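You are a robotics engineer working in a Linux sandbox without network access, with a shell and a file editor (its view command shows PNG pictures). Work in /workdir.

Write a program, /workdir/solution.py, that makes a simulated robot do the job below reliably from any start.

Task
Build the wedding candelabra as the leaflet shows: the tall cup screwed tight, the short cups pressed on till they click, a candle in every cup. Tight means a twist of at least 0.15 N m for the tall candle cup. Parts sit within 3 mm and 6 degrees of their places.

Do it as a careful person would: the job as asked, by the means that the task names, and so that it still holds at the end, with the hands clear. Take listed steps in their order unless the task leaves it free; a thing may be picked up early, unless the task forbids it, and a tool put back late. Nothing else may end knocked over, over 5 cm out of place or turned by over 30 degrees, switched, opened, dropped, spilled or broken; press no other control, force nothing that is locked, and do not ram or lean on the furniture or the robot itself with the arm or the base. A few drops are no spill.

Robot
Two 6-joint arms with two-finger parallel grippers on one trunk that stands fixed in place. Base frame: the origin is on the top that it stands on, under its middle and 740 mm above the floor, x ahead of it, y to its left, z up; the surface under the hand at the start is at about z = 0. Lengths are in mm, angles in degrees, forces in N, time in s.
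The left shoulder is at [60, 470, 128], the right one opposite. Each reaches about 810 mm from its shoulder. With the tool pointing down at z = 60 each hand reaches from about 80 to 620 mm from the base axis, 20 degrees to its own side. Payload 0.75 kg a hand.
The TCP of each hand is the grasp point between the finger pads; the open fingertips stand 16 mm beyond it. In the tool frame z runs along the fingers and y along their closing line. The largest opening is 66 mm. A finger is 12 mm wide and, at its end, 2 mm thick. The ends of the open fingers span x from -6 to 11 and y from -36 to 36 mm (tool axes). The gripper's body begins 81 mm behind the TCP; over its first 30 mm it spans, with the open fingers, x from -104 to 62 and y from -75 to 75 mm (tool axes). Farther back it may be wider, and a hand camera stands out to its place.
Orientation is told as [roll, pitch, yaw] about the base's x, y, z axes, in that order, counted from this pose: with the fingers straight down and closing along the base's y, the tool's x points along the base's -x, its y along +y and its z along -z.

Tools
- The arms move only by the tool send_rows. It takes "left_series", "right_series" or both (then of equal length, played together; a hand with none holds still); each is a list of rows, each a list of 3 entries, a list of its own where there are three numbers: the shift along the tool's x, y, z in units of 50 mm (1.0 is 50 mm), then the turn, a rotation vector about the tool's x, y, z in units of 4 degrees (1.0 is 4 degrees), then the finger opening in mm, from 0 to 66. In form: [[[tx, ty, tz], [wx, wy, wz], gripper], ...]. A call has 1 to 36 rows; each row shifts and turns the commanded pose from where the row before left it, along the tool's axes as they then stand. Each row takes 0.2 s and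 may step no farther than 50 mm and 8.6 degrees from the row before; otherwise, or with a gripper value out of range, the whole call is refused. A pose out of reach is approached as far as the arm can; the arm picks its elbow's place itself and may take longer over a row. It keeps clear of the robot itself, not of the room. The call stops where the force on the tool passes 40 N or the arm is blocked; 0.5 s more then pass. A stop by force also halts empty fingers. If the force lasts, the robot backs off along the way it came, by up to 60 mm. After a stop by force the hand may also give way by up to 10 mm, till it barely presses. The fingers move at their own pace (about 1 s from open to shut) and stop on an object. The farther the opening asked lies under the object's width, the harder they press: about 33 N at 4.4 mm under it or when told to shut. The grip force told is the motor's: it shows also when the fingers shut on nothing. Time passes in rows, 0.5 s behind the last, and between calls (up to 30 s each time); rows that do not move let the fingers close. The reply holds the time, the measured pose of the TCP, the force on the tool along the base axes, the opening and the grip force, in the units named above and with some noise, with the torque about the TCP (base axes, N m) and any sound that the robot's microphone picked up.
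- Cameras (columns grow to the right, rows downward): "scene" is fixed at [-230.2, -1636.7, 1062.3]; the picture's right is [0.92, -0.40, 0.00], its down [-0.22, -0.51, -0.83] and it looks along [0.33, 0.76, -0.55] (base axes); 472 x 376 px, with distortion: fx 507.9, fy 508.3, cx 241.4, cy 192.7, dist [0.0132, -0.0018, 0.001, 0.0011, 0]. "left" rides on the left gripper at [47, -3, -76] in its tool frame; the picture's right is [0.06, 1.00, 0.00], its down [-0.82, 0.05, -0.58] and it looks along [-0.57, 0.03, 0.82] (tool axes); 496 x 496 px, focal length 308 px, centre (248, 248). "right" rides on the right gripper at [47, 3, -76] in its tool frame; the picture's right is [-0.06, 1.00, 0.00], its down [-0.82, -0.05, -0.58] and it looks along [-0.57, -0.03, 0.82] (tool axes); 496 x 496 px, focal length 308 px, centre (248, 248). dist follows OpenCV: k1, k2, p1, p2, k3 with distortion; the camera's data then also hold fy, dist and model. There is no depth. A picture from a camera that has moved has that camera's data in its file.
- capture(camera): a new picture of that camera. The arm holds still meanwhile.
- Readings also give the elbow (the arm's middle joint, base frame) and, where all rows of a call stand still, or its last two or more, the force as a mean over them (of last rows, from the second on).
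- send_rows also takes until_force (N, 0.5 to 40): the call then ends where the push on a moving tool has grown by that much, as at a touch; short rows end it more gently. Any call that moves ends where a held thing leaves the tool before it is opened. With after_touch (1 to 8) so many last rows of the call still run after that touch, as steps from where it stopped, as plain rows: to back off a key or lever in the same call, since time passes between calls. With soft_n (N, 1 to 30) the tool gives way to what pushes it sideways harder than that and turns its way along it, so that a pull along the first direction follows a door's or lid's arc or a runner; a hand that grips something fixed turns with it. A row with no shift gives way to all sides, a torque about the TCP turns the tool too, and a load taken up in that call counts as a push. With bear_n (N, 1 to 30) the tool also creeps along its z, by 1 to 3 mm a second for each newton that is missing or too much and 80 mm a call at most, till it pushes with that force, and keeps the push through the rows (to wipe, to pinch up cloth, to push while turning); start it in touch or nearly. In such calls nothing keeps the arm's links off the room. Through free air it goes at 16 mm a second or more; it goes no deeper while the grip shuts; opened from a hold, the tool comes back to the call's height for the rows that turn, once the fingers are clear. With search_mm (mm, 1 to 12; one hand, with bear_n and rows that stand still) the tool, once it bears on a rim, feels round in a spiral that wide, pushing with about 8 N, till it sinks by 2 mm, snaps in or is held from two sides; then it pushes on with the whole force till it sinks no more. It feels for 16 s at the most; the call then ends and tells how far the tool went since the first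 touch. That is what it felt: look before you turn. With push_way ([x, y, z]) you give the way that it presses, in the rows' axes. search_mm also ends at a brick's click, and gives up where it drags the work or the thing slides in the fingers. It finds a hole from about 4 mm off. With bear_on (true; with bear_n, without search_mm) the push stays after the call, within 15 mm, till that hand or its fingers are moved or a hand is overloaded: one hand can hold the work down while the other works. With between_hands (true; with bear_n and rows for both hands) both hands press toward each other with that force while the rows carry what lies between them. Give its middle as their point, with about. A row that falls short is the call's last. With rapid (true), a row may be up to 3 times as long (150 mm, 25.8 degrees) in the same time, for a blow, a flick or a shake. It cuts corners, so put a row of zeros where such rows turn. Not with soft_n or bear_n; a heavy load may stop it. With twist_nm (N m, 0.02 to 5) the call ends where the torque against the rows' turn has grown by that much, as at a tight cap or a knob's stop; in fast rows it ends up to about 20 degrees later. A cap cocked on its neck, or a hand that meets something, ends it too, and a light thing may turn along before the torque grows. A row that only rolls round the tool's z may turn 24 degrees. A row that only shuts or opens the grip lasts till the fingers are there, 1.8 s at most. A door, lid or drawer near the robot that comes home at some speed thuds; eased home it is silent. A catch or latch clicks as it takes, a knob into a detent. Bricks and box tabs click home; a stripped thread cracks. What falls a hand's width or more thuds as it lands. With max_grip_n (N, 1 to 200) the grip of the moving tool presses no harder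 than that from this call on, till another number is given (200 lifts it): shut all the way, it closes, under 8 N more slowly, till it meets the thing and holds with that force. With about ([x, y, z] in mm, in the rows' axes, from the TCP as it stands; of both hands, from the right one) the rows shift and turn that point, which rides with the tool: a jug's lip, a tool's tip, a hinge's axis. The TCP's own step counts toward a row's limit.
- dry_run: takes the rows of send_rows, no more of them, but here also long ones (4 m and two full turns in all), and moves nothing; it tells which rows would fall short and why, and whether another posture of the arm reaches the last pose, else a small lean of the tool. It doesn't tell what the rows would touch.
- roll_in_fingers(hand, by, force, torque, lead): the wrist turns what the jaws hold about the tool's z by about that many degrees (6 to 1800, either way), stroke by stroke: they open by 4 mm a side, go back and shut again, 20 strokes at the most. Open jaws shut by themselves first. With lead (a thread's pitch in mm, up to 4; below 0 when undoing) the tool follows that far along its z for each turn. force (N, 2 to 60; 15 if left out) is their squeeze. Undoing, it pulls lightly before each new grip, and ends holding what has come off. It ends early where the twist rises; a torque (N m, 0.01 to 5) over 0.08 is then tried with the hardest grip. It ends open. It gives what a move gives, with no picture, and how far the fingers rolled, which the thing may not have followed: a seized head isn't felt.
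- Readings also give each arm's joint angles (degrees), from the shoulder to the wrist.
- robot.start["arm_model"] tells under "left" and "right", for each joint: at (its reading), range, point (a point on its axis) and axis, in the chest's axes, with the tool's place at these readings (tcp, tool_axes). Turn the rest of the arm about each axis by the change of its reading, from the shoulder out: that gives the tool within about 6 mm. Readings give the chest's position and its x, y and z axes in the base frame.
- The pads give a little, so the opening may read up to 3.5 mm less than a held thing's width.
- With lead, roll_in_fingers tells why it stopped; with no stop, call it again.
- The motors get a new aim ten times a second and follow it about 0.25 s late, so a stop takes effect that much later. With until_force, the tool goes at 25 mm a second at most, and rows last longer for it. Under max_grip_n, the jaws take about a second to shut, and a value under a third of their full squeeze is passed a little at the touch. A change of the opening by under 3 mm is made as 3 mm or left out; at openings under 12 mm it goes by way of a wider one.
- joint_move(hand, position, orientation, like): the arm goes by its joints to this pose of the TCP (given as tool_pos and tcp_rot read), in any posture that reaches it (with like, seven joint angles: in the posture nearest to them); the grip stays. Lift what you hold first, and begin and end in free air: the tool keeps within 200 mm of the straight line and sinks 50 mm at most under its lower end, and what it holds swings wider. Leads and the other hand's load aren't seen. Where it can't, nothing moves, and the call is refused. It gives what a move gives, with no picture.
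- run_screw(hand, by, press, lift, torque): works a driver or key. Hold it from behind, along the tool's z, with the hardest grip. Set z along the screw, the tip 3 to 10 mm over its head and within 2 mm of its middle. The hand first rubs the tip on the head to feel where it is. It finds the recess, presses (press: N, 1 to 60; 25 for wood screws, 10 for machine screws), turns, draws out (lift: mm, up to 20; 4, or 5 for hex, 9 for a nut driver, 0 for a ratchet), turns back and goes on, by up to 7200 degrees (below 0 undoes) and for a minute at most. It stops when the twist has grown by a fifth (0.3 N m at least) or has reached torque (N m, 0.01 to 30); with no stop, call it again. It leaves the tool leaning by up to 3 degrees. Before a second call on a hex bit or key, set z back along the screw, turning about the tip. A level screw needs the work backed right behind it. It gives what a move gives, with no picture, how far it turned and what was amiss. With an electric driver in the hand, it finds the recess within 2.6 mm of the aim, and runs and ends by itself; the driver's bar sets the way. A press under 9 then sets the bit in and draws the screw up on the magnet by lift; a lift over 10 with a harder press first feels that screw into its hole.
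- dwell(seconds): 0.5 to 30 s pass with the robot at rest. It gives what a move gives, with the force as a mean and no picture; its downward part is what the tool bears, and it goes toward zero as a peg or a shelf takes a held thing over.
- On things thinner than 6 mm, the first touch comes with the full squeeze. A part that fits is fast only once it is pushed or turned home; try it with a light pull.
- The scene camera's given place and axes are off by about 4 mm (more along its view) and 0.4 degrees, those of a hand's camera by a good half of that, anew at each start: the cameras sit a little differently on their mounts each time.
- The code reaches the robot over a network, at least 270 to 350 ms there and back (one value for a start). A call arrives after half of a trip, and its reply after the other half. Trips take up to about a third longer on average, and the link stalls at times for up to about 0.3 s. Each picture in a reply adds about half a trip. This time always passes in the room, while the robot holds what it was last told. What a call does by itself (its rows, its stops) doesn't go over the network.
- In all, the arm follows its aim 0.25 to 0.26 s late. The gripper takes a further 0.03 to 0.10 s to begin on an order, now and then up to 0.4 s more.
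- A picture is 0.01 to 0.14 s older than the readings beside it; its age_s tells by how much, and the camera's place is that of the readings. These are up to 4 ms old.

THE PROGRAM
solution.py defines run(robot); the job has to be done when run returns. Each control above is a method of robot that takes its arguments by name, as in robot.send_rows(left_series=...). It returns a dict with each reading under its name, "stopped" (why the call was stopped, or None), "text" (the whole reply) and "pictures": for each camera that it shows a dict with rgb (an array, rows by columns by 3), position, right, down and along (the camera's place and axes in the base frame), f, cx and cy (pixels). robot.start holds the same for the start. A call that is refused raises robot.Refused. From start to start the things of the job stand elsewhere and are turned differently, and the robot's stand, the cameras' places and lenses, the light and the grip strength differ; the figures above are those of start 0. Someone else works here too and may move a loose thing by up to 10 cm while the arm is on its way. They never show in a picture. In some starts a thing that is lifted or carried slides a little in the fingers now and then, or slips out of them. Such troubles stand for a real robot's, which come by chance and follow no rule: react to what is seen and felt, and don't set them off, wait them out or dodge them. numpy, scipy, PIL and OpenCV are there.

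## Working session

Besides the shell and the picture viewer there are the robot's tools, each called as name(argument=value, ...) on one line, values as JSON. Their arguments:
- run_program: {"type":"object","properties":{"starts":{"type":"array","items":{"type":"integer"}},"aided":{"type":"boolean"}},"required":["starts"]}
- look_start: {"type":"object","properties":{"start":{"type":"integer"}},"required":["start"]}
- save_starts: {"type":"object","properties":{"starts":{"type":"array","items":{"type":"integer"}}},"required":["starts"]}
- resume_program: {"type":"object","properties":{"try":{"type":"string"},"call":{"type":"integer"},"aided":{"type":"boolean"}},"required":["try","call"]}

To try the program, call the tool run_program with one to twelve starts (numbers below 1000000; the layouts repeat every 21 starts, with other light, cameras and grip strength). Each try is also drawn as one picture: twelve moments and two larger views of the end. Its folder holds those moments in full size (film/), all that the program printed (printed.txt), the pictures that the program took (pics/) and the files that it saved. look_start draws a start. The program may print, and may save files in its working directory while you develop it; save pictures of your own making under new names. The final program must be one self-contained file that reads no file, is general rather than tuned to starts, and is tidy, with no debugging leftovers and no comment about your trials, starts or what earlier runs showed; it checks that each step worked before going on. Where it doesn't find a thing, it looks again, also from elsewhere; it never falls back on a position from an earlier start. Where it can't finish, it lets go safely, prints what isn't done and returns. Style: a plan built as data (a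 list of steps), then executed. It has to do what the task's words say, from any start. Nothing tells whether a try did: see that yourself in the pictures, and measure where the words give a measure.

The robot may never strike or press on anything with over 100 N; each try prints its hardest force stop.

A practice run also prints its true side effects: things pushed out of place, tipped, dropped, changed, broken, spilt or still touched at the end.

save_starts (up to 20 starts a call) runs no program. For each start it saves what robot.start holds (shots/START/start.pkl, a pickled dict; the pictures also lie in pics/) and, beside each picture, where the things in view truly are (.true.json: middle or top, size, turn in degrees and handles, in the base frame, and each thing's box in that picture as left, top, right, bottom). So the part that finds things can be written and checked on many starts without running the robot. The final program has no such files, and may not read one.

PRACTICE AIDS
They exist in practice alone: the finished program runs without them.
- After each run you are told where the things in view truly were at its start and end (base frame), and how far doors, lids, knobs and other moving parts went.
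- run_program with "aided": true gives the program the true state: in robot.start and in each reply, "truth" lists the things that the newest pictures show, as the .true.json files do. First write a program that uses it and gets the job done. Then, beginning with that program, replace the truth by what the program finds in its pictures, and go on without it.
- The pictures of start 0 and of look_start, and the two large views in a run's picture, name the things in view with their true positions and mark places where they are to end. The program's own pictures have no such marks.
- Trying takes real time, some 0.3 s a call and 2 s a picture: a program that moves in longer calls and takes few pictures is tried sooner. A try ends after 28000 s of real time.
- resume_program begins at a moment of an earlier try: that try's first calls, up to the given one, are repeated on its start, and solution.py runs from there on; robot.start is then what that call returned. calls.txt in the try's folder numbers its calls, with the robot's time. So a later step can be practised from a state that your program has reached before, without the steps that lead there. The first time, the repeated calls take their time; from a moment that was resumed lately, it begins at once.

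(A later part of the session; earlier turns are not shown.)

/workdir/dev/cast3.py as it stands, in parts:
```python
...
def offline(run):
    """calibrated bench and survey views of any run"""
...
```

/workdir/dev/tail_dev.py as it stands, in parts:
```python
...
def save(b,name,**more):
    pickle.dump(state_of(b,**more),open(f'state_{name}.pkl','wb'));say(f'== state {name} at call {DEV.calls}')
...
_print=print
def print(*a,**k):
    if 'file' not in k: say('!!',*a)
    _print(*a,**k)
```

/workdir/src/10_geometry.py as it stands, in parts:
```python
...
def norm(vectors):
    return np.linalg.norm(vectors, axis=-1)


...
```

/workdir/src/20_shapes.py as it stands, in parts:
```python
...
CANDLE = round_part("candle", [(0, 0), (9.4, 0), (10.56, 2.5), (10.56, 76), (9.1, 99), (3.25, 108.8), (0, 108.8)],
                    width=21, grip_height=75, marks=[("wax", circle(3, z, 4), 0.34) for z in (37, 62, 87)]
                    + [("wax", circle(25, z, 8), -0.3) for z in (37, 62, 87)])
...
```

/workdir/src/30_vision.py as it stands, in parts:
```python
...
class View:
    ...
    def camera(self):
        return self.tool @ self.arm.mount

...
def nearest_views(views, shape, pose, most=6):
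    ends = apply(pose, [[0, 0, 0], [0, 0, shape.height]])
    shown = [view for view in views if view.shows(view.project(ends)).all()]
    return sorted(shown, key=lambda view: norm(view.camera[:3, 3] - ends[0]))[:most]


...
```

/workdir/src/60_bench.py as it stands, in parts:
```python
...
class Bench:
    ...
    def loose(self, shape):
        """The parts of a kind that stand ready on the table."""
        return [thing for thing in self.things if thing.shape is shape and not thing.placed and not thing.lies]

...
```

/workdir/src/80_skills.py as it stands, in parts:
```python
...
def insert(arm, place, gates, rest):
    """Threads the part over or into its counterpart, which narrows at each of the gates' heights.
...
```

```bash
cd /workdir && sed -n 1240,1320p solution.py; sed -n 775,820p solution.py
```

```text
            views = self.orbit(arm, np.r_[xy, 10], NEAR_ORBIT[:9:2] + NEAR_ORBIT[1:9:2] + FAR_ORBIT, most=5)
            self.add_parts(Mosaic(views, xy - 190, xy + 190))

        known = list(self.things)
        while self.lost:
            look_round_at(self.lost.pop().xy)
        if any(map(self.missing, PARTS)):
            pairs = [pair for arm in self.arms.values() for pair in self.pairs(arm, turned=-10)]
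            for thing in self.add_parts(Mosaic([view for pair in pairs for view in pair], TABLE_LOW, TABLE_HIGH))[:4]:
                if self.missing(thing.shape):
                    look_round_at(thing.xy)
        self.clutter = Clutter(self.clutter.points, [thing for thing in self.things if thing not in known])

    def is_vacant(self, xy, radius, in_rack):
        """Whether no known thing takes up this place on the table. Only slim bulk is true to its thing."""
        taken = np.vstack([thing.bulk for thing in self.standing()
                           if thing.pose[2, 3] < 80 and not (in_rack and thing.shape is RACK)])
        return (norm(taken[:, :2] - xy) - taken[:, 2] > np.where(taken[:, 2] < 28, radius, -5)).all()

    def add_parts(self, mosaic, fallen=True):
        """Adds the missing parts that the views show; returns those that leave doubt, the likeliest first."""
        doubtful = []
        for shape in filter(self.missing, PARTS):
            found = [identify(shape, guess, lying, mosaic.views, self.standing())
                     for lying in {False, fallen and shape in SLENDER} for guess in mosaic.guesses(shape, lying)
                     if self.is_vacant(guess[:2, 3], 0, guess[2, 3] > 0)]
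            for thing, quality in sorted(found, key=lambda result: -result[1]):
                radius, in_rack = (0, False) if thing.lies else (0.37 * shape.width, thing.pose[2, 3] > RACK_FLOOR / 2)
                if thing.shape is shape and self.missing(shape) and self.is_vacant(thing.xy, radius, in_rack):
                    if quality > (0.45 if shape is RING else 0.6):
                        self.things.append(thing)
                    elif quality > 0.35:
                        doubtful.append((thing, quality))
        return [thing for thing, _ in sorted(doubtful, key=lambda result: -result[1])]


# ---------------------------------------------------------------- choosing grips

PAD = 3.5       # the middle of the finger pads lies this far along the tool's x
FIRM = 40
SQUEEZE = {RING: 25, COLUMN: FIRM, CROSSPIECE: FIRM, TALL_CUP: FIRM, DISH: 20, SHORT_CUP: FIRM, CANDLE: 20}
# the tilts at which a part can be held, the best one first
TILTS = {RING: (15, 0, 30), COLUMN: (15, 0, 30, 45), CROSSPIECE: (10, 0, 20), TALL_CUP: (0, 15, 30, 45),
         DISH: (15, 0, 30, 42), SHORT_CUP: (10, 0, 20, 30, 45), CANDLE: (30, 15, 22, 38, 45)}
BACKWARD = (-15, -25)       # further tilts, to fetch a part from beside an arm's foot
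# tilts from the axis of a part that lies: to set it on its foot, and to lay it elsewhere
RIGHTING = (45, 52, 60, -45, -52)
ACROSS = tuple(sign * tilt for sign in (1, -1) for tilt in range(50, 131, 16))


@dataclass
class Move:
    """How one arm takes a thing and sets it down."""
    thing: Thing
    arm: Arm
    grip: np.ndarray        # the tool's pose in the thing's frame
    spin: np.ndarray        # the turn about its own axis after which the grip applies to it as it lies
    place: np.ndarray
    cost: float


def opening_for(shape):
    return shape.width + 12


def release_for(shape):
    return shape.width + (5 if shape is RING else 9)


def lift_for(shape):
    return 50 if shape is CANDLE else 40


def hover_for(shape):
    """How far over its grip the hand is well clear of a part."""
    return shape.height - shape.grip_height + 35


def grips_on(thing, tilts):
    """Tool poses in the part's frame, each with a cost."""
    def grip(hold, tilt):
    def call(self, control, **arguments):
        try:
            self.reply = getattr(self.robot, control)(**arguments)
        except self.robot.Refused as refusal:
            self.command = self.reading
            raise Trouble(f"the robot refuses: {refusal}") from refusal
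        self.clicked |= any(sound in self.reply["text"] for sound in ("snap", "click"))
        return self.reply["text"]

    def anchor(self):
        """Makes the commanded pose known again, and such that the arm stays where it is."""
        self.goal, self.aim, self.heading, self.lag = self.pose, self.joints, np.zeros(6), np.zeros(6)
        self.command = forward(self.side, self.aim + SAG * weight_on(self.aim))
        angles = Rotation.from_matrix((self.command @ tool_axes(0))[:3, :3]).as_euler("xyz", degrees=True)
        self.call("joint_move", hand=self.side, position=self.command[:3, 3].tolist(), orientation=angles.tolist(),
                  like=self.reply[self.side + "_joint angles"])

    def send(self, commands, **options):
        """Plays commanded poses, in as many rows as they need."""
        rows = []
        for command in commands:
            step = untwist(inv(self.command) @ command)
            for left in range(int(max(norm(step[:3]) / 48, norm(step[3:]) / 8.4)) + 1, 0, -1):
                rows.append(np.round(untwist(inv(self.command) @ command) / left / ROW_GRAIN) * ROW_GRAIN)
                self.command = self.command @ twist(rows[-1])
        rows = [[(row[:3] / 50).tolist(), (row[3:] / 4).tolist(), self.opening] for row in rows]
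        for first in range(0, len(rows), 36):
            text = self.call("send_rows", **{self.side + "_series": rows[first:first + 36]}, **options)
            short = self.reply["stopped"] or ("out of reach" if "out of reach" in text else None)
            if short:
                self.anchor()
                if "twist_nm" in options and "torque grew" in short:
                    return
                raise Trouble(f"the {self.side} arm stopped short: {short}")

    def drive(self, aims, push=0.0, **options):
        """Takes the joints through the aims, leading each by its sag and, the way it turns, by its friction."""
        commands = []
        for aim in aims:
            turning = abs(aim - self.aim) > 0.0008
            self.heading = np.where(turning, np.sign(aim - self.aim), self.heading)
            self.aim = np.where(turning, aim, self.aim)
            commands.append(aim + SAG * weight_on(aim, push) + FRICTION * self.heading + self.lag)
        self.send(forward(self.side, np.array(commands)), **options)

    def follow(self, poses):
```

```bash
cd /workdir && ls -t dev | head -20; sed -n 1190,1240p solution.py; grep -n "def nearest_views" -A12 solution.py; nproc
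```

```text
tail_139.py
s139.py
l139c.py
l139b.py
l139.py
cast3.py
tail_dev.py
cast2.py
cast.py
st8.py
cup2.py
cup.py
skew3.py
skew2.py
skew.py
st7.py
st6.py
st5.py
st4.py
st3.py
        views += self.orbit(left, np.r_[plinth.xy, PLINTH_TOP], FAR_ORBIT)
        dishes = Mosaic([view for view, _ in left_pairs], (60, -100), (400, 260)).spot(DISH, 3, least=0.6)
        for pose, _ in sorted(dishes, key=lambda spot: norm(spot[0][:2, 3] - (200, 200)))[:1]:
            views += self.orbit(left, pose[:3, 3] + (0, 0, 35), NEAR_ORBIT, lowest=225)
        pairs += left_pairs
        views += [view for pair in pairs for view in pair]
        calibrate(views, plinth)
        for arm in self.arms.values():
            arm.goal = arm.true_pose(arm.aim)
        self.plinth, self.things = plinth, [plinth]
        mosaic = Mosaic(views, TABLE_LOW, TABLE_HIGH)
        self.add_parts(mosaic, fallen=False)
        candles = np.array([candle.xy for candle in self.loose(CANDLE)])
        if len(candles) > 1:
            x, y = np.linalg.svd(candles - candles.mean(0))[2][0]
            self.things.append(Thing(RACK, shift(*candles.mean(0)) @ turn("z", np.degrees(np.arctan2(y, x)))))
        self.clutter = clutter_in(pairs, self.things)
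        wood = ndimage.uniform_filter(mosaic.layer("wood", 0.0), 25)
        spots = mosaic.grid[::8, ::8][wood[::8, ::8] > 0.6]
        self.spots = spots[(abs(spots - (300, plinth.xy[1] / 2 - 100)) < (190, 330)).all(1)]
        self.search()

    def resight_stand(self):
        """Measures anew how the plinth stands, with all that is on it."""
        def move_to(pose):
            motion = pose @ inv(self.plinth.pose)
            for thing in self.things:
                if thing.placed:
                    thing.pose = motion @ thing.pose

        def refit(thing):
            return fit(thing.shape, thing.pose, views, (3, 3, 0, 0, 0, 3), self.standing(thing))

        known, marker = self.plinth.pose, self.built(RING) or self.plinth
        views = self.orbit(self.arms["right"], np.r_[self.plinth.xy, 80], OVERVIEW)
        found = [refit(self.plinth)]
        for pose, _ in Mosaic(views, marker.xy - 220, marker.xy + 220).spot(marker.shape, 1, marker.pose[2, 3]):
            move_to(squared(pose, known))
            found.append(refit(self.plinth))
        pose, quality = best_of(found)
        move_to(pose if quality > 0.35 else known)
        cross = self.built(CROSSPIECE)
        if cross:
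            pose, quality = refit(cross)
            cross.pose = pose if quality > 0.45 else cross.pose

    def search(self):
        """Looks for missing parts: round the places where they were last seen, then all over the table."""
        def look_round_at(xy):
            arm = self.arms["left" if xy[1] > 30 else "right"]
            views = self.orbit(arm, np.r_[xy, 10], NEAR_ORBIT[:9:2] + NEAR_ORBIT[1:9:2] + FAR_ORBIT, most=5)
560:def nearest_views(views, shape, pose, most=6):
561-    ends = apply(pose, [[0, 0, 0], [0, 0, shape.height]])
562-    shown = [view for view in views if view.shows(view.project(ends)).all()]
563-    return sorted(shown, key=lambda view: norm(view.camera[:3, 3] - ends[0]))[:most]
564-
565-
566-def identify(shape, guess, lying, views, others):
567-    """The part of this shape, or of one of its colour, that best fits the views near a pose; and how well it does.
568-
569-    A part that lies has more ways to fit by chance, and so counts for less; so does a candle seen from one side only.
570-    """
571-    views, found = nearest_views(views, shape, guess), []
572-    one_sided = shape is CANDLE and all(norm(view.camera[:3, 3] - views[0].camera[:3, 3]) < 70 for view in views)
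2
```

```bash
cd /workdir && ls runs/047_start140/pics | head -8; cat runs/047_start140/pics/$(ls runs/047_start140/pics | grep json | sed -n 5p) | head -c 600; echo; head -60 runs/047_start140/calls.txt | cut -c1-80 | awk '{print $1,$2,$3,$4,$5}' | tr '\n' ';' | head -c 1800; ls runs/047_start140; sed -n 1176,1190p solution.py; cat dev/cast3.py | head -40
```

```text
000_left.json
000_left.png
000_right.json
000_right.png
000_scene.json
000_scene.png
008_right.json
008_right.png
{"position": [141.7, -686.1, 352.6], "right": [0.9792, 0.202, -0.0219], "down": [0.2008, -0.9463, 0.2535], "along": [0.0305, -0.2527, -0.9671], "f": 308.2, "cx": 248.0, "cy": 248.0, "age_s": 0.03}
1 0.9 s joint_move ;2 2.0 s joint_move ;3 8.6 s send_rows ;4 16.6 s send_rows ;5 19.1 s send_rows ;6 19.4 s capture ;7 21.0 s send_rows ;8 21.3 s capture ;9 24.6 s send_rows ;10 24.9 s capture ;11 26.5 s send_rows ;12 26.9 s capture ;13 30.1 s send_rows ;14 30.4 s capture ;15 32.1 s send_rows ;16 32.5 s capture ;17 35.5 s send_rows ;18 35.8 s capture ;19 37.4 s send_rows ;20 37.7 s capture ;21 40.5 s send_rows ;22 40.9 s capture ;23 42.5 s send_rows ;24 42.9 s capture ;25 46.3 s send_rows ;26 46.6 s capture ;27 48.2 s send_rows ;28 48.6 s capture ;29 52.0 s send_rows ;30 52.3 s capture ;31 53.9 s send_rows ;32 54.3 s capture ;33 57.7 s send_rows ;34 58.0 s capture ;35 59.7 s send_rows ;36 60.0 s capture ;37 63.6 s send_rows ;38 63.9 s capture ;39 65.5 s send_rows ;40 65.9 s capture ;41 75.2 s send_rows ;42 75.5 s capture ;43 78.5 s send_rows ;44 78.9 s capture ;45 81.5 s send_rows ;46 81.8 s capture ;47 84.8 s send_rows ;48 85.2 s capture ;49 88.0 s send_rows ;50 88.4 s capture ;51 91.2 s send_rows ;52 91.5 s capture ;53 94.5 s send_rows ;54 94.9 s capture ;55 97.7 s send_rows ;56 98.0 s capture ;57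 101.2 s send_rows ;58 101.5 s capture ;59 104.3 s send_rows ;60 104.7 s capture ;calls.txt
film
film.png
pics
printed.txt
solution.py

    def survey(self, turned):
        """Calibrates the arms, and finds the plinth, the parts and what else is in the way."""
        right, left = self.arms["right"], self.arms["left"]
        for arm in (right, left):
            arm.errors = np.zeros_like(arm.errors)
            arm.anchor()
        pairs = self.pairs(right, turned)
        found = [spot for view, _ in pairs for spot in Mosaic([view], TABLE_LOW, TABLE_HIGH).spot(SLAB, 1, least=0.45)]
        if not found:
            raise Trouble("the plinth is not to be seen")
        plinth = Thing(SLAB, squared(best_of(found)[0], np.eye(4)), placed=True)
        views = self.orbit(right, np.r_[plinth.xy, PLINTH_TOP], NEAR_ORBIT)
        left_pairs = self.pairs(left, turned)
        views += self.orbit(left, np.r_[plinth.xy, PLINTH_TOP], FAR_ORBIT)
import sys
sys.path.insert(0,'/workdir/dev'); from cast import *
from load import _print
def offline(run):
    """calibrated bench and survey views of any run"""
    if os.path.exists(f'/workdir/runs/{run}/state_survey.pkl'):
        b=load(run,'survey');return b,[view_of(b,p) for p in survey_paths(run)]
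    b=load('044_start105','survey');f=f'/tmp/cal_{run}.pkl'
    for a in b.arms.values(): a.errors=np.zeros(20);a.camera_bias=np.eye(4)
    V=[view_of(b,p) for p in survey_paths(run)];balance(b,V)
    if not os.path.exists(f):
        found=[s for v in V[:18:2] for s in Mosaic([v],TABLE_LOW,TABLE_HIGH).spot(SLAB,1,least=.45)]
        p=Thing(SLAB,squared(best_of(found)[0],np.eye(4)),placed=True);calibrate(V,p);pickle.dump((p.pose,{k:a.errors for k,a in b.arms.items()}),open(f,'wb'))
    pose,E=pickle.load(open(f,'rb'));b.plinth=Thing(SLAB,pose,True);b.things=[b.plinth]
    for k in E: b.arms[k].errors=E[k]
    b.add_parts(Mosaic(V,TABLE_LOW,TABLE_HIGH),fallen=False)
    return b,V
def balance(b,V):
    for side,n in(('right',18),('left',12)): b.arms[side].cast=colour_cast([v for v in V if v.arm.side==side][:n])
def one(run):
    b,V=offline(run);out=[]
    for on in(0,1):
        for a in b.arms.values(): a.cast=np.zeros(3)
        if on: balance(b,V)
        m=Mosaic(V,TABLE_LOW,TABLE_HIGH);row=[]
        for shape in PARTS:
            S=m.spot(shape,20,RACK_FLOOR*(shape is CANDLE),0.0)
            hits=[max([(s,i) for i,(p,s) in enumerate(S) if norm(p[:2,3]-t.xy)<9],default=(0,20)) for t in b.loose(shape)]
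            row.append((min([h[0] for h in hits],default=np.nan),max([h[1] for h in hits],default=0)))
        out.append(row)
    return out,[b.missing(s) for s in PARTS]
if __name__=='__main__':
    runs=['046_start122','045_start127','043_start137','045_start134','043_start107']+[d.split('/')[-2] for d in sorted(glob.glob('/workdir/runs/03[47]_start*/state_survey.pkl')+glob.glob('/workdir/runs/042_start*/state_survey.pkl'))]
    with Pool(2) as p: R=p.map(one,runs,1)
    pickle.dump((runs,R),open('/tmp/cast3.pkl','wb'));np.set_printoptions(precision=2);A=np.array([r[0] for r in R]);_print(len(runs),[s.name for s in PARTS]);_print('missing',[(r,m) for r,(_,m) in zip(runs,R) if any(m)])
    for i in range(5): _print(runs[i],A[i,0,:,0],A[i,1,:,0])
    for on in(0,1): _print('balanced' if on else 'raw','least score',np.nanmin(A[:,on,:,0],0),'median',np.nanmedian(A[:,on,:,0],0),'worst rank',A[:,on,:,1].max(0).astype(int))
```

```bash
cd /workdir && cat > /tmp/chk.py <<'E'
import sys,glob
sys.path.insert(0,'/workdir/dev')
from cast3 import *
from load import _print
def two(run):
    b,V=offline(run);out=[]
    for t in b.loose(CANDLE):
        v=nearest_views(V,CANDLE,t.pose);out.append(int(max(norm(x.camera[:3,3]-v[0].camera[:3,3]) for x in v)))
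    return run,out
if __name__=='__main__':
    runs=[d.split('/')[-2] for d in sorted(glob.glob('/workdir/runs/0*_start*/state_survey.pkl'))][-30:]
    with Pool(2) as p:
        for r in p.map(two,runs,1): _print(*r)
E
timeout 80 python3 /tmp/chk.py 2>&1 | tail -32 | tr '\n' ';'
```

```text
035_start53 [146, 300, 416, 299, 235];035_start54 [109, 167, 167, 428, 423];035_start55 [225, 234, 345, 174, 419];035_start56 [351, 237, 281, 149, 351];035_start57 [149, 149, 321, 341, 341];035_start58 [144, 174, 194, 419, 349];035_start59 [146, 226, 331, 341, 310];037_start60 [150, 150, 244, 175, 351];037_start61 [338, 338, 338, 338, 353];037_start63 [353, 381, 175, 336, 363];037_start64 [155, 208, 190, 246, 293];037_start65 [277, 330, 399, 452, 419];037_start66 [136, 170, 391, 158, 165];037_start67 [148, 176, 229, 345, 345];037_start68 [148, 148, 368, 413, 428];037_start69 [313, 339, 418, 411, 443];037_start70 [300, 401, 401, 401, 163];037_start71 [126, 355, 227, 391, 391];037_start72 [336, 336, 238, 336, 331];040_start95 [147, 429, 291, 302, 419];042_start102 [147, 147, 175, 253, 354];042_start103 [319, 338, 339, 362, 338];042_start106 [363, 155, 208, 337, 313];042_start108 [137, 349, 387, 366, 158];042_start112 [298, 397, 397, 397, 343];042_start114 [339, 253, 339, 339, 349];042_start116 [150, 411, 235, 296, 372];042_start98 [214, 182, 393, 349, 349];044_start101 [148, 424, 231, 313, 474];044_start105 [178, 391, 353, 337, 391];
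```

```bash
cd /workdir && for s in 83 104 113 115 151 152 153 154 155 157 159 160; do echo -n "$s:$(ls -d runs/*_start$s 2>/dev/null | wc -l)(L$((s%21))) "; done; echo; cmp solution.py bak/solution_050.py && echo same
```

```text
83:0(L20) 104:0(L20) 113:0(L8) 115:0(L10) 151:0(L4) 152:0(L5) 153:0(L6) 154:0(L7) 155:0(L8) 157:0(L10) 159:0(L12) 160:0(L13) 
same
```

run_program(starts=[151,152,153,154,155,157,160,167,168,169,177,179])

```text
start 151: the program ran to its end; ended at 2119 s after 1298 calls; force stops 0; side effects: none; picture: runs/050_start151/film.png
truly, at the start (base frame, mm): marble plinth middle [360.0, -130.0, 58.0], turned -90.0 degrees; rose ring middle [455.0, -315.0, 19.0], turned -90.0 degrees; candelabra column middle [397.0, -509.0, 28.0], turned -35.0 degrees; candelabra crosspiece middle [276.0, -319.0, 18.0], turned -33.0 degrees; drip dish middle [324.0, -1.0, 7.0], turned 52.0 degrees; drip dish middle [209.0, -90.0, 7.0], turned -21.0 degrees; drip dish middle [558.0, 169.0, 7.0], turned 0.0 degrees; drip dish middle [144.0, 127.0, 7.0], turned 85.0 degrees; dinner candle middle [431.0, -3.0, 63.0], turned -88.0 degrees; dinner candle middle [430.0, 47.0, 63.0], turned -88.0 degrees; dinner candle middle [428.0, 97.0, 63.0], turned -88.0 degrees; dinner candle middle [427.0, 147.0, 63.0], turned -88.0 degrees; dinner candle middle [425.0, 197.0, 63.0], turned -88.0 degrees; tall candle cup middle [193.0, -541.0, 30.0], turned 100.0 degrees; short candle cup middle [136.0, -29.0, 20.0], turned 95.0 degrees; short candle cup middle [474.0, -158.0, 20.0], turned -59.0 degrees
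truly, at the end (base frame, mm): marble plinth middle [361.0, -130.0, 58.0], turned -90.0 degrees; rose ring middle [362.0, -129.0, 43.0], turned -91.0 degrees; candelabra column middle [361.0, -130.0, 62.0], turned -64.0 degrees; candelabra crosspiece middle [361.0, -130.0, 108.0], turned 0.0 degrees; drip dish middle [276.0, -130.0, 118.0], turned 55.0 degrees; drip dish middle [362.0, -45.0, 118.0], turned 1.0 degrees; drip dish middle [362.0, -215.0, 118.0], turned -40.0 degrees; drip dish middle [446.0, -131.0, 118.0], turned 45.0 degrees; dinner candle middle [276.0, -130.0, 189.0], turned -103.0 degrees; dinner candle middle [361.0, -215.0, 189.0], turned -155.0 degrees; dinner candle middle [361.0, -131.0, 198.0], turned -161.0 degrees; dinner candle middle [362.0, -45.0, 189.0], turned -119.0 degrees; dinner candle middle [446.0, -130.0, 189.0], turned -167.0 degrees; tall candle cup middle [361.0, -130.0, 135.0], turned 154.0 degrees; short candle cup middle [362.0, -45.0, 136.0], turned 74.0 degrees; short candle cup middle [446.0, -131.0, 136.0], turned -49.0 degrees
column: the right arm stopped short: stopped in row 7 (right hand): the held thing left the tool; the commanded pose is now the measured one

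start 152: the program ran to its end; ended at 1970 s after 1239 calls; force stops 0; side effects: none; picture: runs/050_start152/film.png
truly, at the start (base frame, mm): marble plinth middle [343.0, -123.0, 58.0], turned -86.0 degrees; rose ring middle [455.0, -315.0, 19.0], turned -90.0 degrees; candelabra column middle [285.0, -523.0, 28.0], turned -119.0 degrees; candelabra crosspiece middle [264.0, -318.0, 18.0], turned -40.0 degrees; drip dish middle [140.0, 128.0, 7.0], turned 138.0 degrees; drip dish middle [209.0, 1.0, 7.0], turned -85.0 degrees; drip dish middle [574.0, 180.0, 7.0], turned -55.0 degrees; drip dish middle [465.0, -91.0, 7.0], turned -30.0 degrees; dinner candle middle [442.0, 18.0, 63.0], turned -81.0 degrees; dinner candle middle [434.0, 67.0, 63.0], turned -81.0 degrees; dinner candle middle [426.0, 117.0, 63.0], turned -81.0 degrees; dinner candle middle [417.0, 166.0, 63.0], turned -81.0 degrees; dinner candle middle [409.0, 215.0, 63.0], turned -81.0 degrees; tall candle cup middle [352.0, -488.0, 30.0], turned -82.0 degrees; short candle cup middle [446.0, -163.0, 20.0], turned -169.0 degrees; short candle cup middle [238.0, -72.0, 20.0], turned 103.0 degrees
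truly, at the end (base frame, mm): marble plinth middle [344.0, -124.0, 58.0], turned -88.0 degrees; rose ring middle [344.0, -123.0, 43.0], turned -88.0 degrees; candelabra column middle [344.0, -124.0, 62.0], turned -26.0 degrees; candelabra crosspiece middle [344.0, -124.0, 108.0], turned 2.0 degrees; drip dish middle [348.0, -209.0, 118.0], turned 111.0 degrees; drip dish middle [341.0, -39.0, 118.0], turned -103.0 degrees; drip dish middle [260.0, -127.0, 118.0], turned -70.0 degrees; drip dish middle [429.0, -121.0, 118.0], turned -30.0 degrees; dinner candle middle [429.0, -121.0, 189.0], turned -99.0 degrees; dinner candle middle [341.0, -39.0, 189.0], turned -100.0 degrees; dinner candle middle [344.0, -125.0, 198.0], turned -70.0 degrees; dinner candle middle [348.0, -209.0, 189.0], turned -128.0 degrees; dinner candle middle [260.0, -127.0, 189.0], turned -157.0 degrees; tall candle cup middle [344.0, -124.0, 135.0], turned -98.0 degrees; short candle cup middle [341.0, -39.0, 136.0], turned -127.0 degrees; short candle cup middle [347.0, -209.0, 136.0], turned 148.0 degrees
crosspiece: the short cup is not where it was

start 153: the program ran to its end; ended at 1607 s after 1057 calls; force stops 0; side effects: none; picture: runs/050_start153/film.png
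truly, at the start (base frame, mm): marble plinth middle [360.0, -230.0, 58.0], turned -90.0 degrees; rose ring middle [455.0, -415.0, 19.0], turned -90.0 degrees; candelabra column middle [123.0, -624.0, 28.0], turned 73.0 degrees; candelabra crosspiece middle [282.0, -418.0, 18.0], turned -47.0 degrees; drip dish middle [220.0, -216.0, 7.0], turned -96.0 degrees; drip dish middle [200.0, 119.0, 7.0], turned 92.0 degrees; drip dish middle [231.0, -94.0, 7.0], turned 17.0 degrees; drip dish middle [332.0, 50.0, 7.0], turned -136.0 degrees; dinner candle middle [476.0, -110.0, 63.0], turned -75.0 degrees; dinner candle middle [463.0, -62.0, 63.0], turned -75.0 degrees; dinner candle middle [451.0, -13.0, 63.0], turned -75.0 degrees; dinner candle middle [438.0, 35.0, 63.0], turned -75.0 degrees; dinner candle middle [425.0, 83.0, 63.0], turned -75.0 degrees; tall candle cup middle [384.0, -628.0, 30.0], turned -67.0 degrees; short candle cup middle [511.0, -535.0, 20.0], turned -153.0 degrees; short candle cup middle [203.0, 4.0, 20.0], turned -79.0 degrees
truly, at the end (base frame, mm): marble plinth middle [361.0, -230.0, 58.0], turned -90.0 degrees; rose ring middle [362.0, -229.0, 43.0], turned -90.0 degrees; candelabra column middle [361.0, -230.0, 62.0], turned -177.0 degrees; candelabra crosspiece middle [361.0, -230.0, 108.0], turned 0.0 degrees; drip dish middle [447.0, -230.0, 118.0], turned -128.0 degrees; drip dish middle [277.0, -229.0, 118.0], turned 61.0 degrees; drip dish middle [361.0, -316.0, 118.0], turned -3.0 degrees; drip dish middle [362.0, -145.0, 118.0], turned -147.0 degrees; dinner candle middle [447.0, -231.0, 189.0], turned -116.0 degrees; dinner candle middle [362.0, -145.0, 189.0], turned -86.0 degrees; dinner candle middle [360.0, -230.0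, 198.0], turned -86.0 degrees; dinner candle middle [361.0, -315.0, 189.0], turned -95.0 degrees; dinner candle middle [276.0, -230.0, 189.0], turned -86.0 degrees; tall candle cup middle [361.0, -230.0, 135.0], turned -38.0 degrees; short candle cup middle [361.0, -315.0, 136.0], turned -115.0 degrees; short candle cup middle [276.0, -230.0, 136.0], turned -98.0 degrees

start 154: the program ran to its end; ended at 1663 s after 1068 calls; force stops 0; side effects: none; picture: runs/050_start154/film.png
truly, at the start (base frame, mm): marble plinth middle [354.0, -316.0, 58.0], turned -93.0 degrees; rose ring middle [455.0, -515.0, 19.0], turned -90.0 degrees; candelabra column middle [175.0, -707.0, 28.0], turned -132.0 degrees; candelabra crosspiece middle [278.0, -538.0, 18.0], turned -64.0 degrees; drip dish middle [255.0, -171.0, 7.0], turned -10.0 degrees; drip dish middle [258.0, -24.0, 7.0], turned 98.0 degrees; drip dish middle [102.0, -201.0, 7.0], turned -68.0 degrees; drip dish middle [41.0, -109.0, 7.0], turned 171.0 degrees; dinner candle middle [468.0, -182.0, 63.0], turned -80.0 degrees; dinner candle middle [459.0, -132.0, 63.0], turned -80.0 degrees; dinner candle middle [450.0, -83.0, 63.0], turned -80.0 degrees; dinner candle middle [441.0, -34.0, 63.0], turned -80.0 degrees; dinner candle middle [433.0, 15.0, 63.0], turned -80.0 degrees; tall candle cup middle [521.0, -651.0, 30.0], turned -31.0 degrees; short candle cup middle [154.0, -349.0, 20.0], turned -20.0 degrees; short candle cup middle [227.0, -272.0, 20.0], turned 74.0 degrees
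truly, at the end (base frame, mm): marble plinth middle [354.0, -315.0, 58.0], turned -93.0 degrees; rose ring middle [355.0, -316.0, 43.0], turned -93.0 degrees; candelabra column middle [354.0, -315.0, 62.0], turned 4.0 degrees; candelabra crosspiece middle [354.0, -316.0, 108.0], turned -3.0 degrees; drip dish middle [349.0, -401.0, 118.0], turned -13.0 degrees; drip dish middle [358.0, -232.0, 118.0], turned 78.0 degrees; drip dish middle [439.0, -320.0, 118.0], turned -110.0 degrees; drip dish middle [269.0, -311.0, 118.0], turned 129.0 degrees; dinner candle middle [438.0, -320.0, 189.0], turned -124.0 degrees; dinner candle middle [359.0, -231.0, 189.0], turned -104.0 degrees; dinner candle middle [354.0, -315.0, 198.0], turned -103.0 degrees; dinner candle middle [350.0, -401.0, 189.0], turned -125.0 degrees; dinner candle middle [269.0, -312.0, 189.0], turned -94.0 degrees; tall candle cup middle [354.0, -315.0, 135.0], turned -8.0 degrees; short candle cup middle [350.0, -401.0, 136.0], turned -73.0 degrees; short candle cup middle [358.0, -231.0, 136.0], turned 62.0 degrees

start 155: the program ran to its end; ended at 1676 s after 1063 calls; force stops 0; side effects: none; picture: runs/050_start155/film.png
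truly, at the start (base frame, mm): marble plinth middle [330.0, -211.0, 58.0], turned -90.0 degrees; rose ring middle [455.0, -415.0, 19.0], turned -90.0 degrees; candelabra column middle [502.0, -529.0, 28.0], turned 106.0 degrees; candelabra crosspiece middle [264.0, -437.0, 18.0], turned -32.0 degrees; drip dish middle [127.0, -114.0, 7.0], turned -131.0 degrees; drip dish middle [195.0, 105.0, 7.0], turned 0.0 degrees; drip dish middle [376.0, -93.0, 7.0], turned 154.0 degrees; drip dish middle [350.0, 94.0, 7.0], turned -97.0 degrees; dinner candle middle [457.0, -114.0, 63.0], turned -90.0 degrees; dinner candle middle [457.0, -64.0, 63.0], turned -90.0 degrees; dinner candle middle [457.0, -14.0, 63.0], turned -90.0 degrees; dinner candle middle [457.0, 36.0, 63.0], turned -90.0 degrees; dinner candle middle [457.0, 86.0, 63.0], turned -90.0 degrees; tall candle cup middle [480.0, -590.0, 30.0], turned 81.0 degrees; short candle cup middle [314.0, -8.0, 20.0], turned -107.0 degrees; short candle cup middle [165.0, -193.0, 20.0], turned 177.0 degrees
truly, at the end (base frame, mm): marble plinth middle [331.0, -210.0, 58.0], turned -90.0 degrees; rose ring middle [332.0, -209.0, 43.0], turned -91.0 degrees; candelabra column middle [331.0, -210.0, 62.0], turned 141.0 degrees; candelabra crosspiece middle [331.0, -210.0, 108.0], turned 0.0 degrees; drip dish middle [417.0, -210.0, 118.0], turned -173.0 degrees; drip dish middle [331.0, -294.0, 118.0], turned -71.0 degrees; drip dish middle [332.0, -124.0, 118.0], turned 113.0 degrees; drip dish middle [246.0, -209.0, 118.0], turned -87.0 degrees; dinner candle middle [330.0, -210.0, 198.0], turned -70.0 degrees; dinner candle middle [417.0, -210.0, 189.0], turned -130.0 degrees; dinner candle middle [332.0, -124.0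, 189.0], turned -90.0 degrees; dinner candle middle [331.0, -295.0, 189.0], turned -81.0 degrees; dinner candle middle [247.0, -210.0, 189.0], turned -71.0 degrees; tall candle cup middle [331.0, -210.0, 135.0], turned 118.0 degrees; short candle cup middle [332.0, -125.0, 136.0], turned -121.0 degrees; short candle cup middle [246.0, -209.0, 136.0], turned -158.0 degrees

start 157: the program ran to its end; ended at 1957 s after 1211 calls; force stops 0; side effects: none; picture: runs/050_start157/film.png
truly, at the start (base frame, mm): marble plinth middle [353.0, -136.0, 58.0], turned -90.0 degrees; rose ring middle [431.0, -338.0, 19.0], turned 179.0 degrees; candelabra column middle [497.0, -457.0, 28.0], turned -82.0 degrees; candelabra crosspiece middle [229.0, -359.0, 18.0], turned 3.0 degrees; drip dish middle [227.0, -69.0, 7.0], turned 71.0 degrees; drip dish middle [129.0, 183.0, 7.0], turned 168.0 degrees; drip dish middle [148.0, 57.0, 7.0], turned -113.0 degrees; drip dish middle [242.0, 100.0, 7.0], turned 80.0 degrees; dinner candle middle [486.0, -5.0, 63.0], turned -84.0 degrees; dinner candle middle [481.0, 45.0, 63.0], turned -84.0 degrees; dinner candle middle [476.0, 95.0, 63.0], turned -84.0 degrees; dinner candle middle [470.0, 145.0, 63.0], turned -84.0 degrees; dinner candle middle [465.0, 194.0, 63.0], turned -84.0 degrees; tall candle cup middle [269.0, -527.0, 30.0], turned -14.0 degrees; short candle cup middle [202.0, -180.0, 20.0], turned 109.0 degrees; short candle cup middle [472.0, -133.0, 20.0], turned 101.0 degrees
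truly, at the end (base frame, mm): marble plinth middle [353.0, -139.0, 58.0], turned -92.0 degrees; rose ring middle [355.0, -140.0, 43.0], turned 179.0 degrees; candelabra column middle [353.0, -140.0, 62.0], turned -22.0 degrees; candelabra crosspiece middle [353.0, -139.0, 108.0], turned -2.0 degrees; drip dish middle [269.0, -136.0, 118.0], turned 110.0 degrees; drip dish middle [351.0, -223.0, 118.0], turned 131.0 degrees; drip dish middle [357.0, -54.0, 118.0], turned -146.0 degrees; drip dish middle [439.0, -142.0, 118.0], turned 48.0 degrees; dinner candle middle [438.0, -142.0, 189.0], turned -96.0 degrees; dinner candle middle [357.0, -55.0, 189.0], turned -76.0 degrees; dinner candle middle [269.0, -136.0, 189.0], turned -126.0 degrees; dinner candle middle [351.0, -224.0, 189.0], turned -146.0 degrees; dinner candle middle [353.0, -140.0, 198.0], turned -148.0 degrees; tall candle cup middle [353.0, -139.0, 135.0], turned 15.0 degrees; short candle cup middle [268.0, -136.0, 136.0], turned 128.0 degrees; short candle cup middle [356.0, -54.0, 136.0], turned 111.0 degrees
crosspiece: the crosspiece is not where it was

start 160: the program ran to its end; ended at 2012 s after 1284 calls; force stops 0; side effects: none; picture: runs/050_start160/film.png
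truly, at the start (base frame, mm): marble plinth middle [360.0, -130.0, 58.0], turned -90.0 degrees; rose ring middle [455.0, -315.0, 19.0], turned -90.0 degrees; candelabra column middle [250.0, -21.0, 28.0], turned -169.0 degrees; candelabra crosspiece middle [283.0, -317.0, 18.0], turned -42.0 degrees; drip dish middle [239.0, 61.0, 7.0], turned 44.0 degrees; drip dish middle [240.0, 200.0, 7.0], turned -113.0 degrees; drip dish middle [352.0, 101.0, 7.0], turned 29.0 degrees; drip dish middle [479.0, -99.0, 7.0], turned -15.0 degrees; dinner candle middle [451.0, -5.0, 63.0], turned -99.0 degrees; dinner candle middle [459.0, 44.0, 63.0], turned -99.0 degrees; dinner candle middle [467.0, 93.0, 63.0], turned -99.0 degrees; dinner candle middle [476.0, 143.0, 63.0], turned -99.0 degrees; dinner candle middle [484.0, 192.0, 63.0], turned -99.0 degrees; tall candle cup middle [351.0, -533.0, 30.0], turned 130.0 degrees; short candle cup middle [330.0, -17.0, 20.0], turned -4.0 degrees; short candle cup middle [380.0, -20.0, 20.0], turned -174.0 degrees
truly, at the end (base frame, mm): marble plinth middle [360.0, -132.0, 58.0], turned -91.0 degrees; rose ring middle [360.0, -132.0, 43.0], turned -91.0 degrees; candelabra column middle [360.0, -132.0, 62.0], turned 140.0 degrees; candelabra crosspiece middle [360.0, -133.0, 108.0], turned -1.0 degrees; drip dish middle [362.0, -47.0, 118.0], turned 33.0 degrees; drip dish middle [275.0, -130.0, 118.0], turned -144.0 degrees; drip dish middle [359.0, -218.0, 118.0], turned 18.0 degrees; drip dish middle [445.0, -135.0, 118.0], turned -15.0 degrees; dinner candle middle [362.0, -47.0, 189.0], turned -110.0 degrees; dinner candle middle [446.0, -135.0, 189.0], turned -125.0 degrees; dinner candle middle [274.0, -131.0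, 189.0], turned -142.0 degrees; dinner candle middle [358.0, -218.0, 189.0], turned -170.0 degrees; dinner candle middle [360.0, -132.0, 198.0], turned -161.0 degrees; tall candle cup middle [360.0, -132.0, 135.0], turned 164.0 degrees; short candle cup middle [362.0, -48.0, 136.0], turned -13.0 degrees; short candle cup middle [445.0, -134.0, 136.0], turned -177.0 degrees
crosspiece: the right arm stopped short: stopped in row 6 (right hand): the held thing left the tool; the commanded pose is now the measured one

start 167: the program ran to its end; ended at 1958 s after 1232 calls; force stops 0; side effects: none; picture: runs/050_start167/film.png
truly, at the start (base frame, mm): marble plinth middle [360.0, -130.0, 58.0], turned -90.0 degrees; rose ring middle [455.0, -315.0, 19.0], turned -90.0 degrees; candelabra column middle [433.0, -469.0, 28.0], turned -123.0 degrees; candelabra crosspiece middle [260.0, -324.0, 18.0], turned -64.0 degrees; drip dish middle [143.0, -30.0, 7.0], turned -114.0 degrees; drip dish middle [245.0, -33.0, 7.0], turned 89.0 degrees; drip dish middle [601.0, 159.0, 7.0], turned 23.0 degrees; drip dish middle [329.0, 170.0, 7.0], turned 109.0 degrees; dinner candle middle [445.0, -5.0, 63.0], turned -90.0 degrees; dinner candle middle [445.0, 45.0, 63.0], turned -90.0 degrees; dinner candle middle [445.0, 95.0, 63.0], turned -90.0 degrees; dinner candle middle [445.0, 145.0, 63.0], turned -90.0 degrees; dinner candle middle [445.0, 195.0, 63.0], turned -90.0 degrees; tall candle cup middle [289.0, -529.0, 30.0], turned 78.0 degrees; short candle cup middle [230.0, -131.0, 20.0], turned 123.0 degrees; short candle cup middle [313.0, 13.0, 20.0], turned 28.0 degrees
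truly, at the end (base frame, mm): marble plinth middle [359.0, -131.0, 58.0], turned -90.0 degrees; rose ring middle [361.0, -131.0, 43.0], turned -91.0 degrees; candelabra column middle [359.0, -131.0, 62.0], turned -52.0 degrees; candelabra crosspiece middle [359.0, -131.0, 108.0], turned -90.0 degrees; drip dish middle [445.0, -131.0, 118.0], turned -154.0 degrees; drip dish middle [360.0, -46.0, 118.0], turned 69.0 degrees; drip dish middle [275.0, -132.0, 118.0], turned 11.0 degrees; drip dish middle [361.0, -216.0, 118.0], turned 80.0 degrees; dinner candle middle [274.0, -131.0, 189.0], turned -111.0 degrees; dinner candle middle [360.0, -217.0, 189.0], turned -161.0 degrees; dinner candle middle [360.0, -131.0, 198.0], turned -162.0 degrees; dinner candle middle [359.0, -46.0, 189.0], turned -110.0 degrees; dinner candle middle [445.0, -131.0, 189.0], turned -161.0 degrees; tall candle cup middle [359.0, -131.0, 135.0], turned 126.0 degrees; short candle cup middle [444.0, -131.0, 136.0], turned 105.0 degrees; short candle cup middle [274.0, -131.0, 136.0], turned 90.0 degrees

start 168: the program ran to its end; ended at 1658 s after 1081 calls; force stops 0; side effects: none; picture: runs/050_start168/film.png
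truly, at the start (base frame, mm): marble plinth middle [360.0, -330.0, 58.0], turned -90.0 degrees; rose ring middle [455.0, -515.0, 19.0], turned -90.0 degrees; candelabra column middle [385.0, -714.0, 28.0], turned -175.0 degrees; candelabra crosspiece middle [266.0, -525.0, 18.0], turned -42.0 degrees; drip dish middle [326.0, -215.0, 7.0], turned -122.0 degrees; drip dish middle [236.0, -40.0, 7.0], turned 98.0 degrees; drip dish middle [335.0, -96.0, 7.0], turned -129.0 degrees; drip dish middle [187.0, -331.0, 7.0], turned 112.0 degrees; dinner candle middle [445.0, -205.0, 63.0], turned -90.0 degrees; dinner candle middle [445.0, -155.0, 63.0], turned -90.0 degrees; dinner candle middle [445.0, -105.0, 63.0], turned -90.0 degrees; dinner candle middle [445.0, -55.0, 63.0], turned -90.0 degrees; dinner candle middle [445.0, -5.0, 63.0], turned -90.0 degrees; tall candle cup middle [72.0, -632.0, 30.0], turned 158.0 degrees; short candle cup middle [136.0, -176.0, 20.0], turned -161.0 degrees; short candle cup middle [482.0, -268.0, 20.0], turned -6.0 degrees
truly, at the end (base frame, mm): marble plinth middle [360.0, -330.0, 58.0], turned -92.0 degrees; rose ring middle [361.0, -330.0, 43.0], turned -92.0 degrees; candelabra column middle [360.0, -330.0, 62.0], turned -125.0 degrees; candelabra crosspiece middle [360.0, -329.0, 108.0], turned -2.0 degrees; drip dish middle [445.0, -332.0, 118.0], turned -155.0 degrees; drip dish middle [276.0, -326.0, 118.0], turned 86.0 degrees; drip dish middle [358.0, -414.0, 118.0], turned -131.0 degrees; drip dish middle [363.0, -244.0, 118.0], turned 99.0 degrees; dinner candle middle [275.0, -326.0, 189.0], turned -178.0 degrees; dinner candle middle [357.0, -414.0, 189.0], turned -162.0 degrees; dinner candle middle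 [360.0, -331.0, 198.0], turned -142.0 degrees; dinner candle middle [444.0, -332.0, 189.0], turned -150.0 degrees; dinner candle middle [363.0, -244.0, 189.0], turned -101.0 degrees; tall candle cup middle [360.0, -330.0, 135.0], turned -116.0 degrees; short candle cup middle [363.0, -245.0, 136.0], turned 147.0 degrees; short candle cup middle [275.0, -327.0, 136.0], turned -36.0 degrees

start 169: the program ran to its end; ended at 1991 s after 1260 calls; force stops 0; side effects: none; picture: runs/050_start169/film.png
truly, at the start (base frame, mm): marble plinth middle [368.0, -121.0, 58.0], turned -86.0 degrees; rose ring middle [455.0, -315.0, 19.0], turned -90.0 degrees; candelabra column middle [280.0, -503.0, 28.0], turned 173.0 degrees; candelabra crosspiece middle [264.0, -326.0, 18.0], turned -52.0 degrees; drip dish middle [227.0, 62.0, 7.0], turned -94.0 degrees; drip dish middle [108.0, 58.0, 7.0], turned -57.0 degrees; drip dish middle [579.0, 132.0, 7.0], turned -54.0 degrees; drip dish middle [270.0, 145.0, 7.0], turned 107.0 degrees; dinner candle middle [408.0, 5.0, 63.0], turned -97.0 degrees; dinner candle middle [414.0, 55.0, 63.0], turned -97.0 degrees; dinner candle middle [420.0, 104.0, 63.0], turned -97.0 degrees; dinner candle middle [426.0, 154.0, 63.0], turned -97.0 degrees; dinner candle middle [432.0, 204.0, 63.0], turned -97.0 degrees; tall candle cup middle [488.0, -128.0, 30.0], turned 10.0 degrees; short candle cup middle [327.0, 0.0, 20.0], turned -76.0 degrees; short candle cup middle [260.0, -94.0, 20.0], turned 63.0 degrees
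truly, at the end (base frame, mm): marble plinth middle [368.0, -121.0, 58.0], turned -86.0 degrees; rose ring middle [368.0, -121.0, 43.0], turned -86.0 degrees; candelabra column middle [369.0, -122.0, 62.0], turned 176.0 degrees; candelabra crosspiece middle [368.0, -122.0, 108.0], turned 4.0 degrees; drip dish middle [453.0, -115.0, 118.0], turned -120.0 degrees; drip dish middle [361.0, -37.0, 118.0], turned -112.0 degrees; drip dish middle [283.0, -128.0, 118.0], turned -20.0 degrees; drip dish middle [374.0, -206.0, 118.0], turned 92.0 degrees; dinner candle middle [283.0, -128.0, 189.0], turned -82.0 degrees; dinner candle middle [374.0, -206.0, 189.0], turned -154.0 degrees; dinner candle middle [368.0, -121.0, 198.0], turned -143.0 degrees; dinner candle middle [361.0, -37.0, 189.0], turned -113.0 degrees; dinner candle middle [452.0, -115.0, 189.0], turned -152.0 degrees; tall candle cup middle [368.0, -121.0, 135.0], turned -12.0 degrees; short candle cup middle [361.0, -37.0, 136.0], turned -85.0 degrees; short candle cup middle [452.0, -115.0, 136.0], turned 97.0 degrees

start 177: the program ran to its end; ended at 1780 s after 1082 calls; force stops 0; side effects: none; picture: runs/050_start177/film.png
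truly, at the start (base frame, mm): marble plinth middle [355.0, -319.0, 58.0], turned -87.0 degrees; rose ring middle [455.0, -515.0, 19.0], turned -90.0 degrees; candelabra column middle [253.0, -725.0, 28.0], turned 42.0 degrees; candelabra crosspiece middle [252.0, -533.0, 18.0], turned -58.0 degrees; drip dish middle [63.0, -176.0, 7.0], turned 172.0 degrees; drip dish middle [146.0, 6.0, 7.0], turned 144.0 degrees; drip dish middle [169.0, -325.0, 7.0], turned 42.0 degrees; drip dish middle [543.0, -8.0, 7.0], turned 165.0 degrees; dinner candle middle [439.0, -166.0, 63.0], turned -83.0 degrees; dinner candle middle [433.0, -117.0, 63.0], turned -83.0 degrees; dinner candle middle [427.0, -67.0, 63.0], turned -83.0 degrees; dinner candle middle [421.0, -17.0, 63.0], turned -83.0 degrees; dinner candle middle [414.0, 32.0, 63.0], turned -83.0 degrees; tall candle cup middle [500.0, -634.0, 30.0], turned -113.0 degrees; short candle cup middle [465.0, -269.0, 20.0], turned -158.0 degrees; short candle cup middle [234.0, -203.0, 20.0], turned 129.0 degrees
truly, at the end (base frame, mm): marble plinth middle [357.0, -319.0, 58.0], turned -88.0 degrees; rose ring middle [358.0, -318.0, 43.0], turned -87.0 degrees; candelabra column middle [357.0, -319.0, 62.0], turned 125.0 degrees; candelabra crosspiece middle [357.0, -319.0, 108.0], turned 2.0 degrees; drip dish middle [354.0, -233.0, 118.0], turned 123.0 degrees; drip dish middle [443.0, -316.0, 118.0], turned 106.0 degrees; drip dish middle [361.0, -404.0, 118.0], turned 42.0 degrees; drip dish middle [273.0, -321.0, 118.0], turned 158.0 degrees; dinner candle middle [442.0, -316.0, 189.0], turned -138.0 degrees; dinner candle middle [354.0, -234.0, 189.0], turned -93.0 degrees; dinner candle middle [357.0,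 -319.0, 198.0], turned -102.0 degrees; dinner candle middle [360.0, -403.0, 189.0], turned -115.0 degrees; dinner candle middle [272.0, -322.0, 189.0], turned -92.0 degrees; tall candle cup middle [357.0, -319.0, 135.0], turned -115.0 degrees; short candle cup middle [442.0, -316.0, 136.0], turned -165.0 degrees; short candle cup middle [360.0, -404.0, 136.0], turned 82.0 degrees

start 179: the program ran to its end; ended at 2017 s after 1241 calls; force stops 0; side effects: none; picture: runs/050_start179/film.png
truly, at the start (base frame, mm): marble plinth middle [409.0, -133.0, 58.0], turned -92.0 degrees; rose ring middle [429.0, -298.0, 19.0], turned 94.0 degrees; candelabra column middle [224.0, -415.0, 28.0], turned 59.0 degrees; candelabra crosspiece middle [212.0, -235.0, 18.0], turned -79.0 degrees; drip dish middle [144.0, 20.0, 7.0], turned 59.0 degrees; drip dish middle [155.0, 122.0, 7.0], turned 12.0 degrees; drip dish middle [235.0, 122.0, 7.0], turned -4.0 degrees; drip dish middle [319.0, 213.0, 7.0], turned -162.0 degrees; dinner candle middle [460.0, -11.0, 63.0], turned -77.0 degrees; dinner candle middle [449.0, 38.0, 63.0], turned -77.0 degrees; dinner candle middle [438.0, 87.0, 63.0], turned -77.0 degrees; dinner candle middle [427.0, 135.0, 63.0], turned -77.0 degrees; dinner candle middle [417.0, 184.0, 63.0], turned -77.0 degrees; tall candle cup middle [342.0, -442.0, 30.0], turned 162.0 degrees; short candle cup middle [291.0, -84.0, 20.0], turned 34.0 degrees; short candle cup middle [88.0, -58.0, 20.0], turned 67.0 degrees
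truly, at the end (base frame, mm): marble plinth middle [409.0, -135.0, 58.0], turned -93.0 degrees; rose ring middle [409.0, -133.0, 43.0], turned 86.0 degrees; candelabra column middle [409.0, -134.0, 62.0], turned 43.0 degrees; candelabra crosspiece middle [409.0, -135.0, 108.0], turned -93.0 degrees; drip dish middle [494.0, -138.0, 118.0], turned 17.0 degrees; drip dish middle [412.0, -49.0, 118.0], turned 0.0 degrees; drip dish middle [405.0, -220.0, 118.0], turned -28.0 degrees; drip dish middle [324.0, -130.0, 118.0], turned -175.0 degrees; dinner candle middle [494.0, -138.0, 189.0], turned -90.0 degrees; dinner candle middle [323.0, -131.0, 189.0], turned -110.0 degrees; dinner candle middle [404.0, -219.0, 189.0], turned -137.0 degrees; dinner candle middle [409.0, -135.0, 198.0], turned -127.0 degrees; dinner candle middle [413.0, -50.0, 189.0], turned -99.0 degrees; tall candle cup middle [409.0, -135.0, 135.0], turned 173.0 degrees; short candle cup middle [493.0, -139.0, 136.0], turned 24.0 degrees; short candle cup middle [324.0, -131.0, 136.0], turned 118.0 degrees
```

```bash
cd /workdir && ls runs/050_start151/film | tail -4; for d in runs/050_start*; do echo "$d: $(cat $d/printed.txt | cut -c1-150)"; done; python3 - <<'E'
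from PIL import Image, ImageDraw
import glob
ds=sorted(glob.glob('runs/050_start*'))
ims=[Image.open(sorted(glob.glob(d+'/film/*'))[-1]).convert('RGB') for d in ds]
print([i.size for i in ims][:2], sorted(glob.glob(ds[0]+'/film/*'))[-3:])
w,h=472,376
M=Image.new('RGB',(w*4,h*3))
for k,(d,i) in enumerate(zip(ds,ims)):
    i=i.resize((w,h));ImageDraw.Draw(i).text((4,4),d[-3:],fill=(255,255,0));M.paste(i,(k%4*w,k//4*h))
M.save('view/end050.png')
E
cmp solution.py runs/050_start151/solution.py && echo "solution.py is the tested file"; grep -nE "#" solution.py | grep -iE "trial|try |start [0-9]|run [0-9]|earlier|debug|todo" ; grep -nE "^(import|from) " solution.py; grep -n "print(" solution.py
```

```text
08_1187s.png
09_1460s.png
10_1803s.png
11_2119s.png
runs/050_start151: column: the right arm stopped short: stopped in row 7 (right hand): the held thing left the tool; the commanded pose is now the measured one
runs/050_start152: crosspiece: the short cup is not where it was
runs/050_start153: 
runs/050_start154: 
runs/050_start155: 
runs/050_start157: crosspiece: the crosspiece is not where it was
runs/050_start160: crosspiece: the right arm stopped short: stopped in row 6 (right hand): the held thing left the tool; the commanded pose is now the measured one
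runs/050_start167: 
runs/050_start168: 
runs/050_start169: 
runs/050_start177: 
runs/050_start179: 
[(640, 400), (640, 400)] ['runs/050_start151/film/09_1460s.png', 'runs/050_start151/film/10_1803s.png', 'runs/050_start151/film/11_2119s.png']
solution.py is the tested file
7:from contextlib import suppress
8:from dataclasses import dataclass
9:from itertools import product
10:from typing import Callable
12:import cv2
13:import numpy as np
14:from scipy import ndimage
15:from scipy.spatial.transform import Rotation
1882:            print(f"looking round: {trouble}")
1899:            print(f"{step.name}: {trouble}")
1935:        print(f"Giving up: {trouble}. Not done: {', '.join(step.name for step in steps)}.")
```

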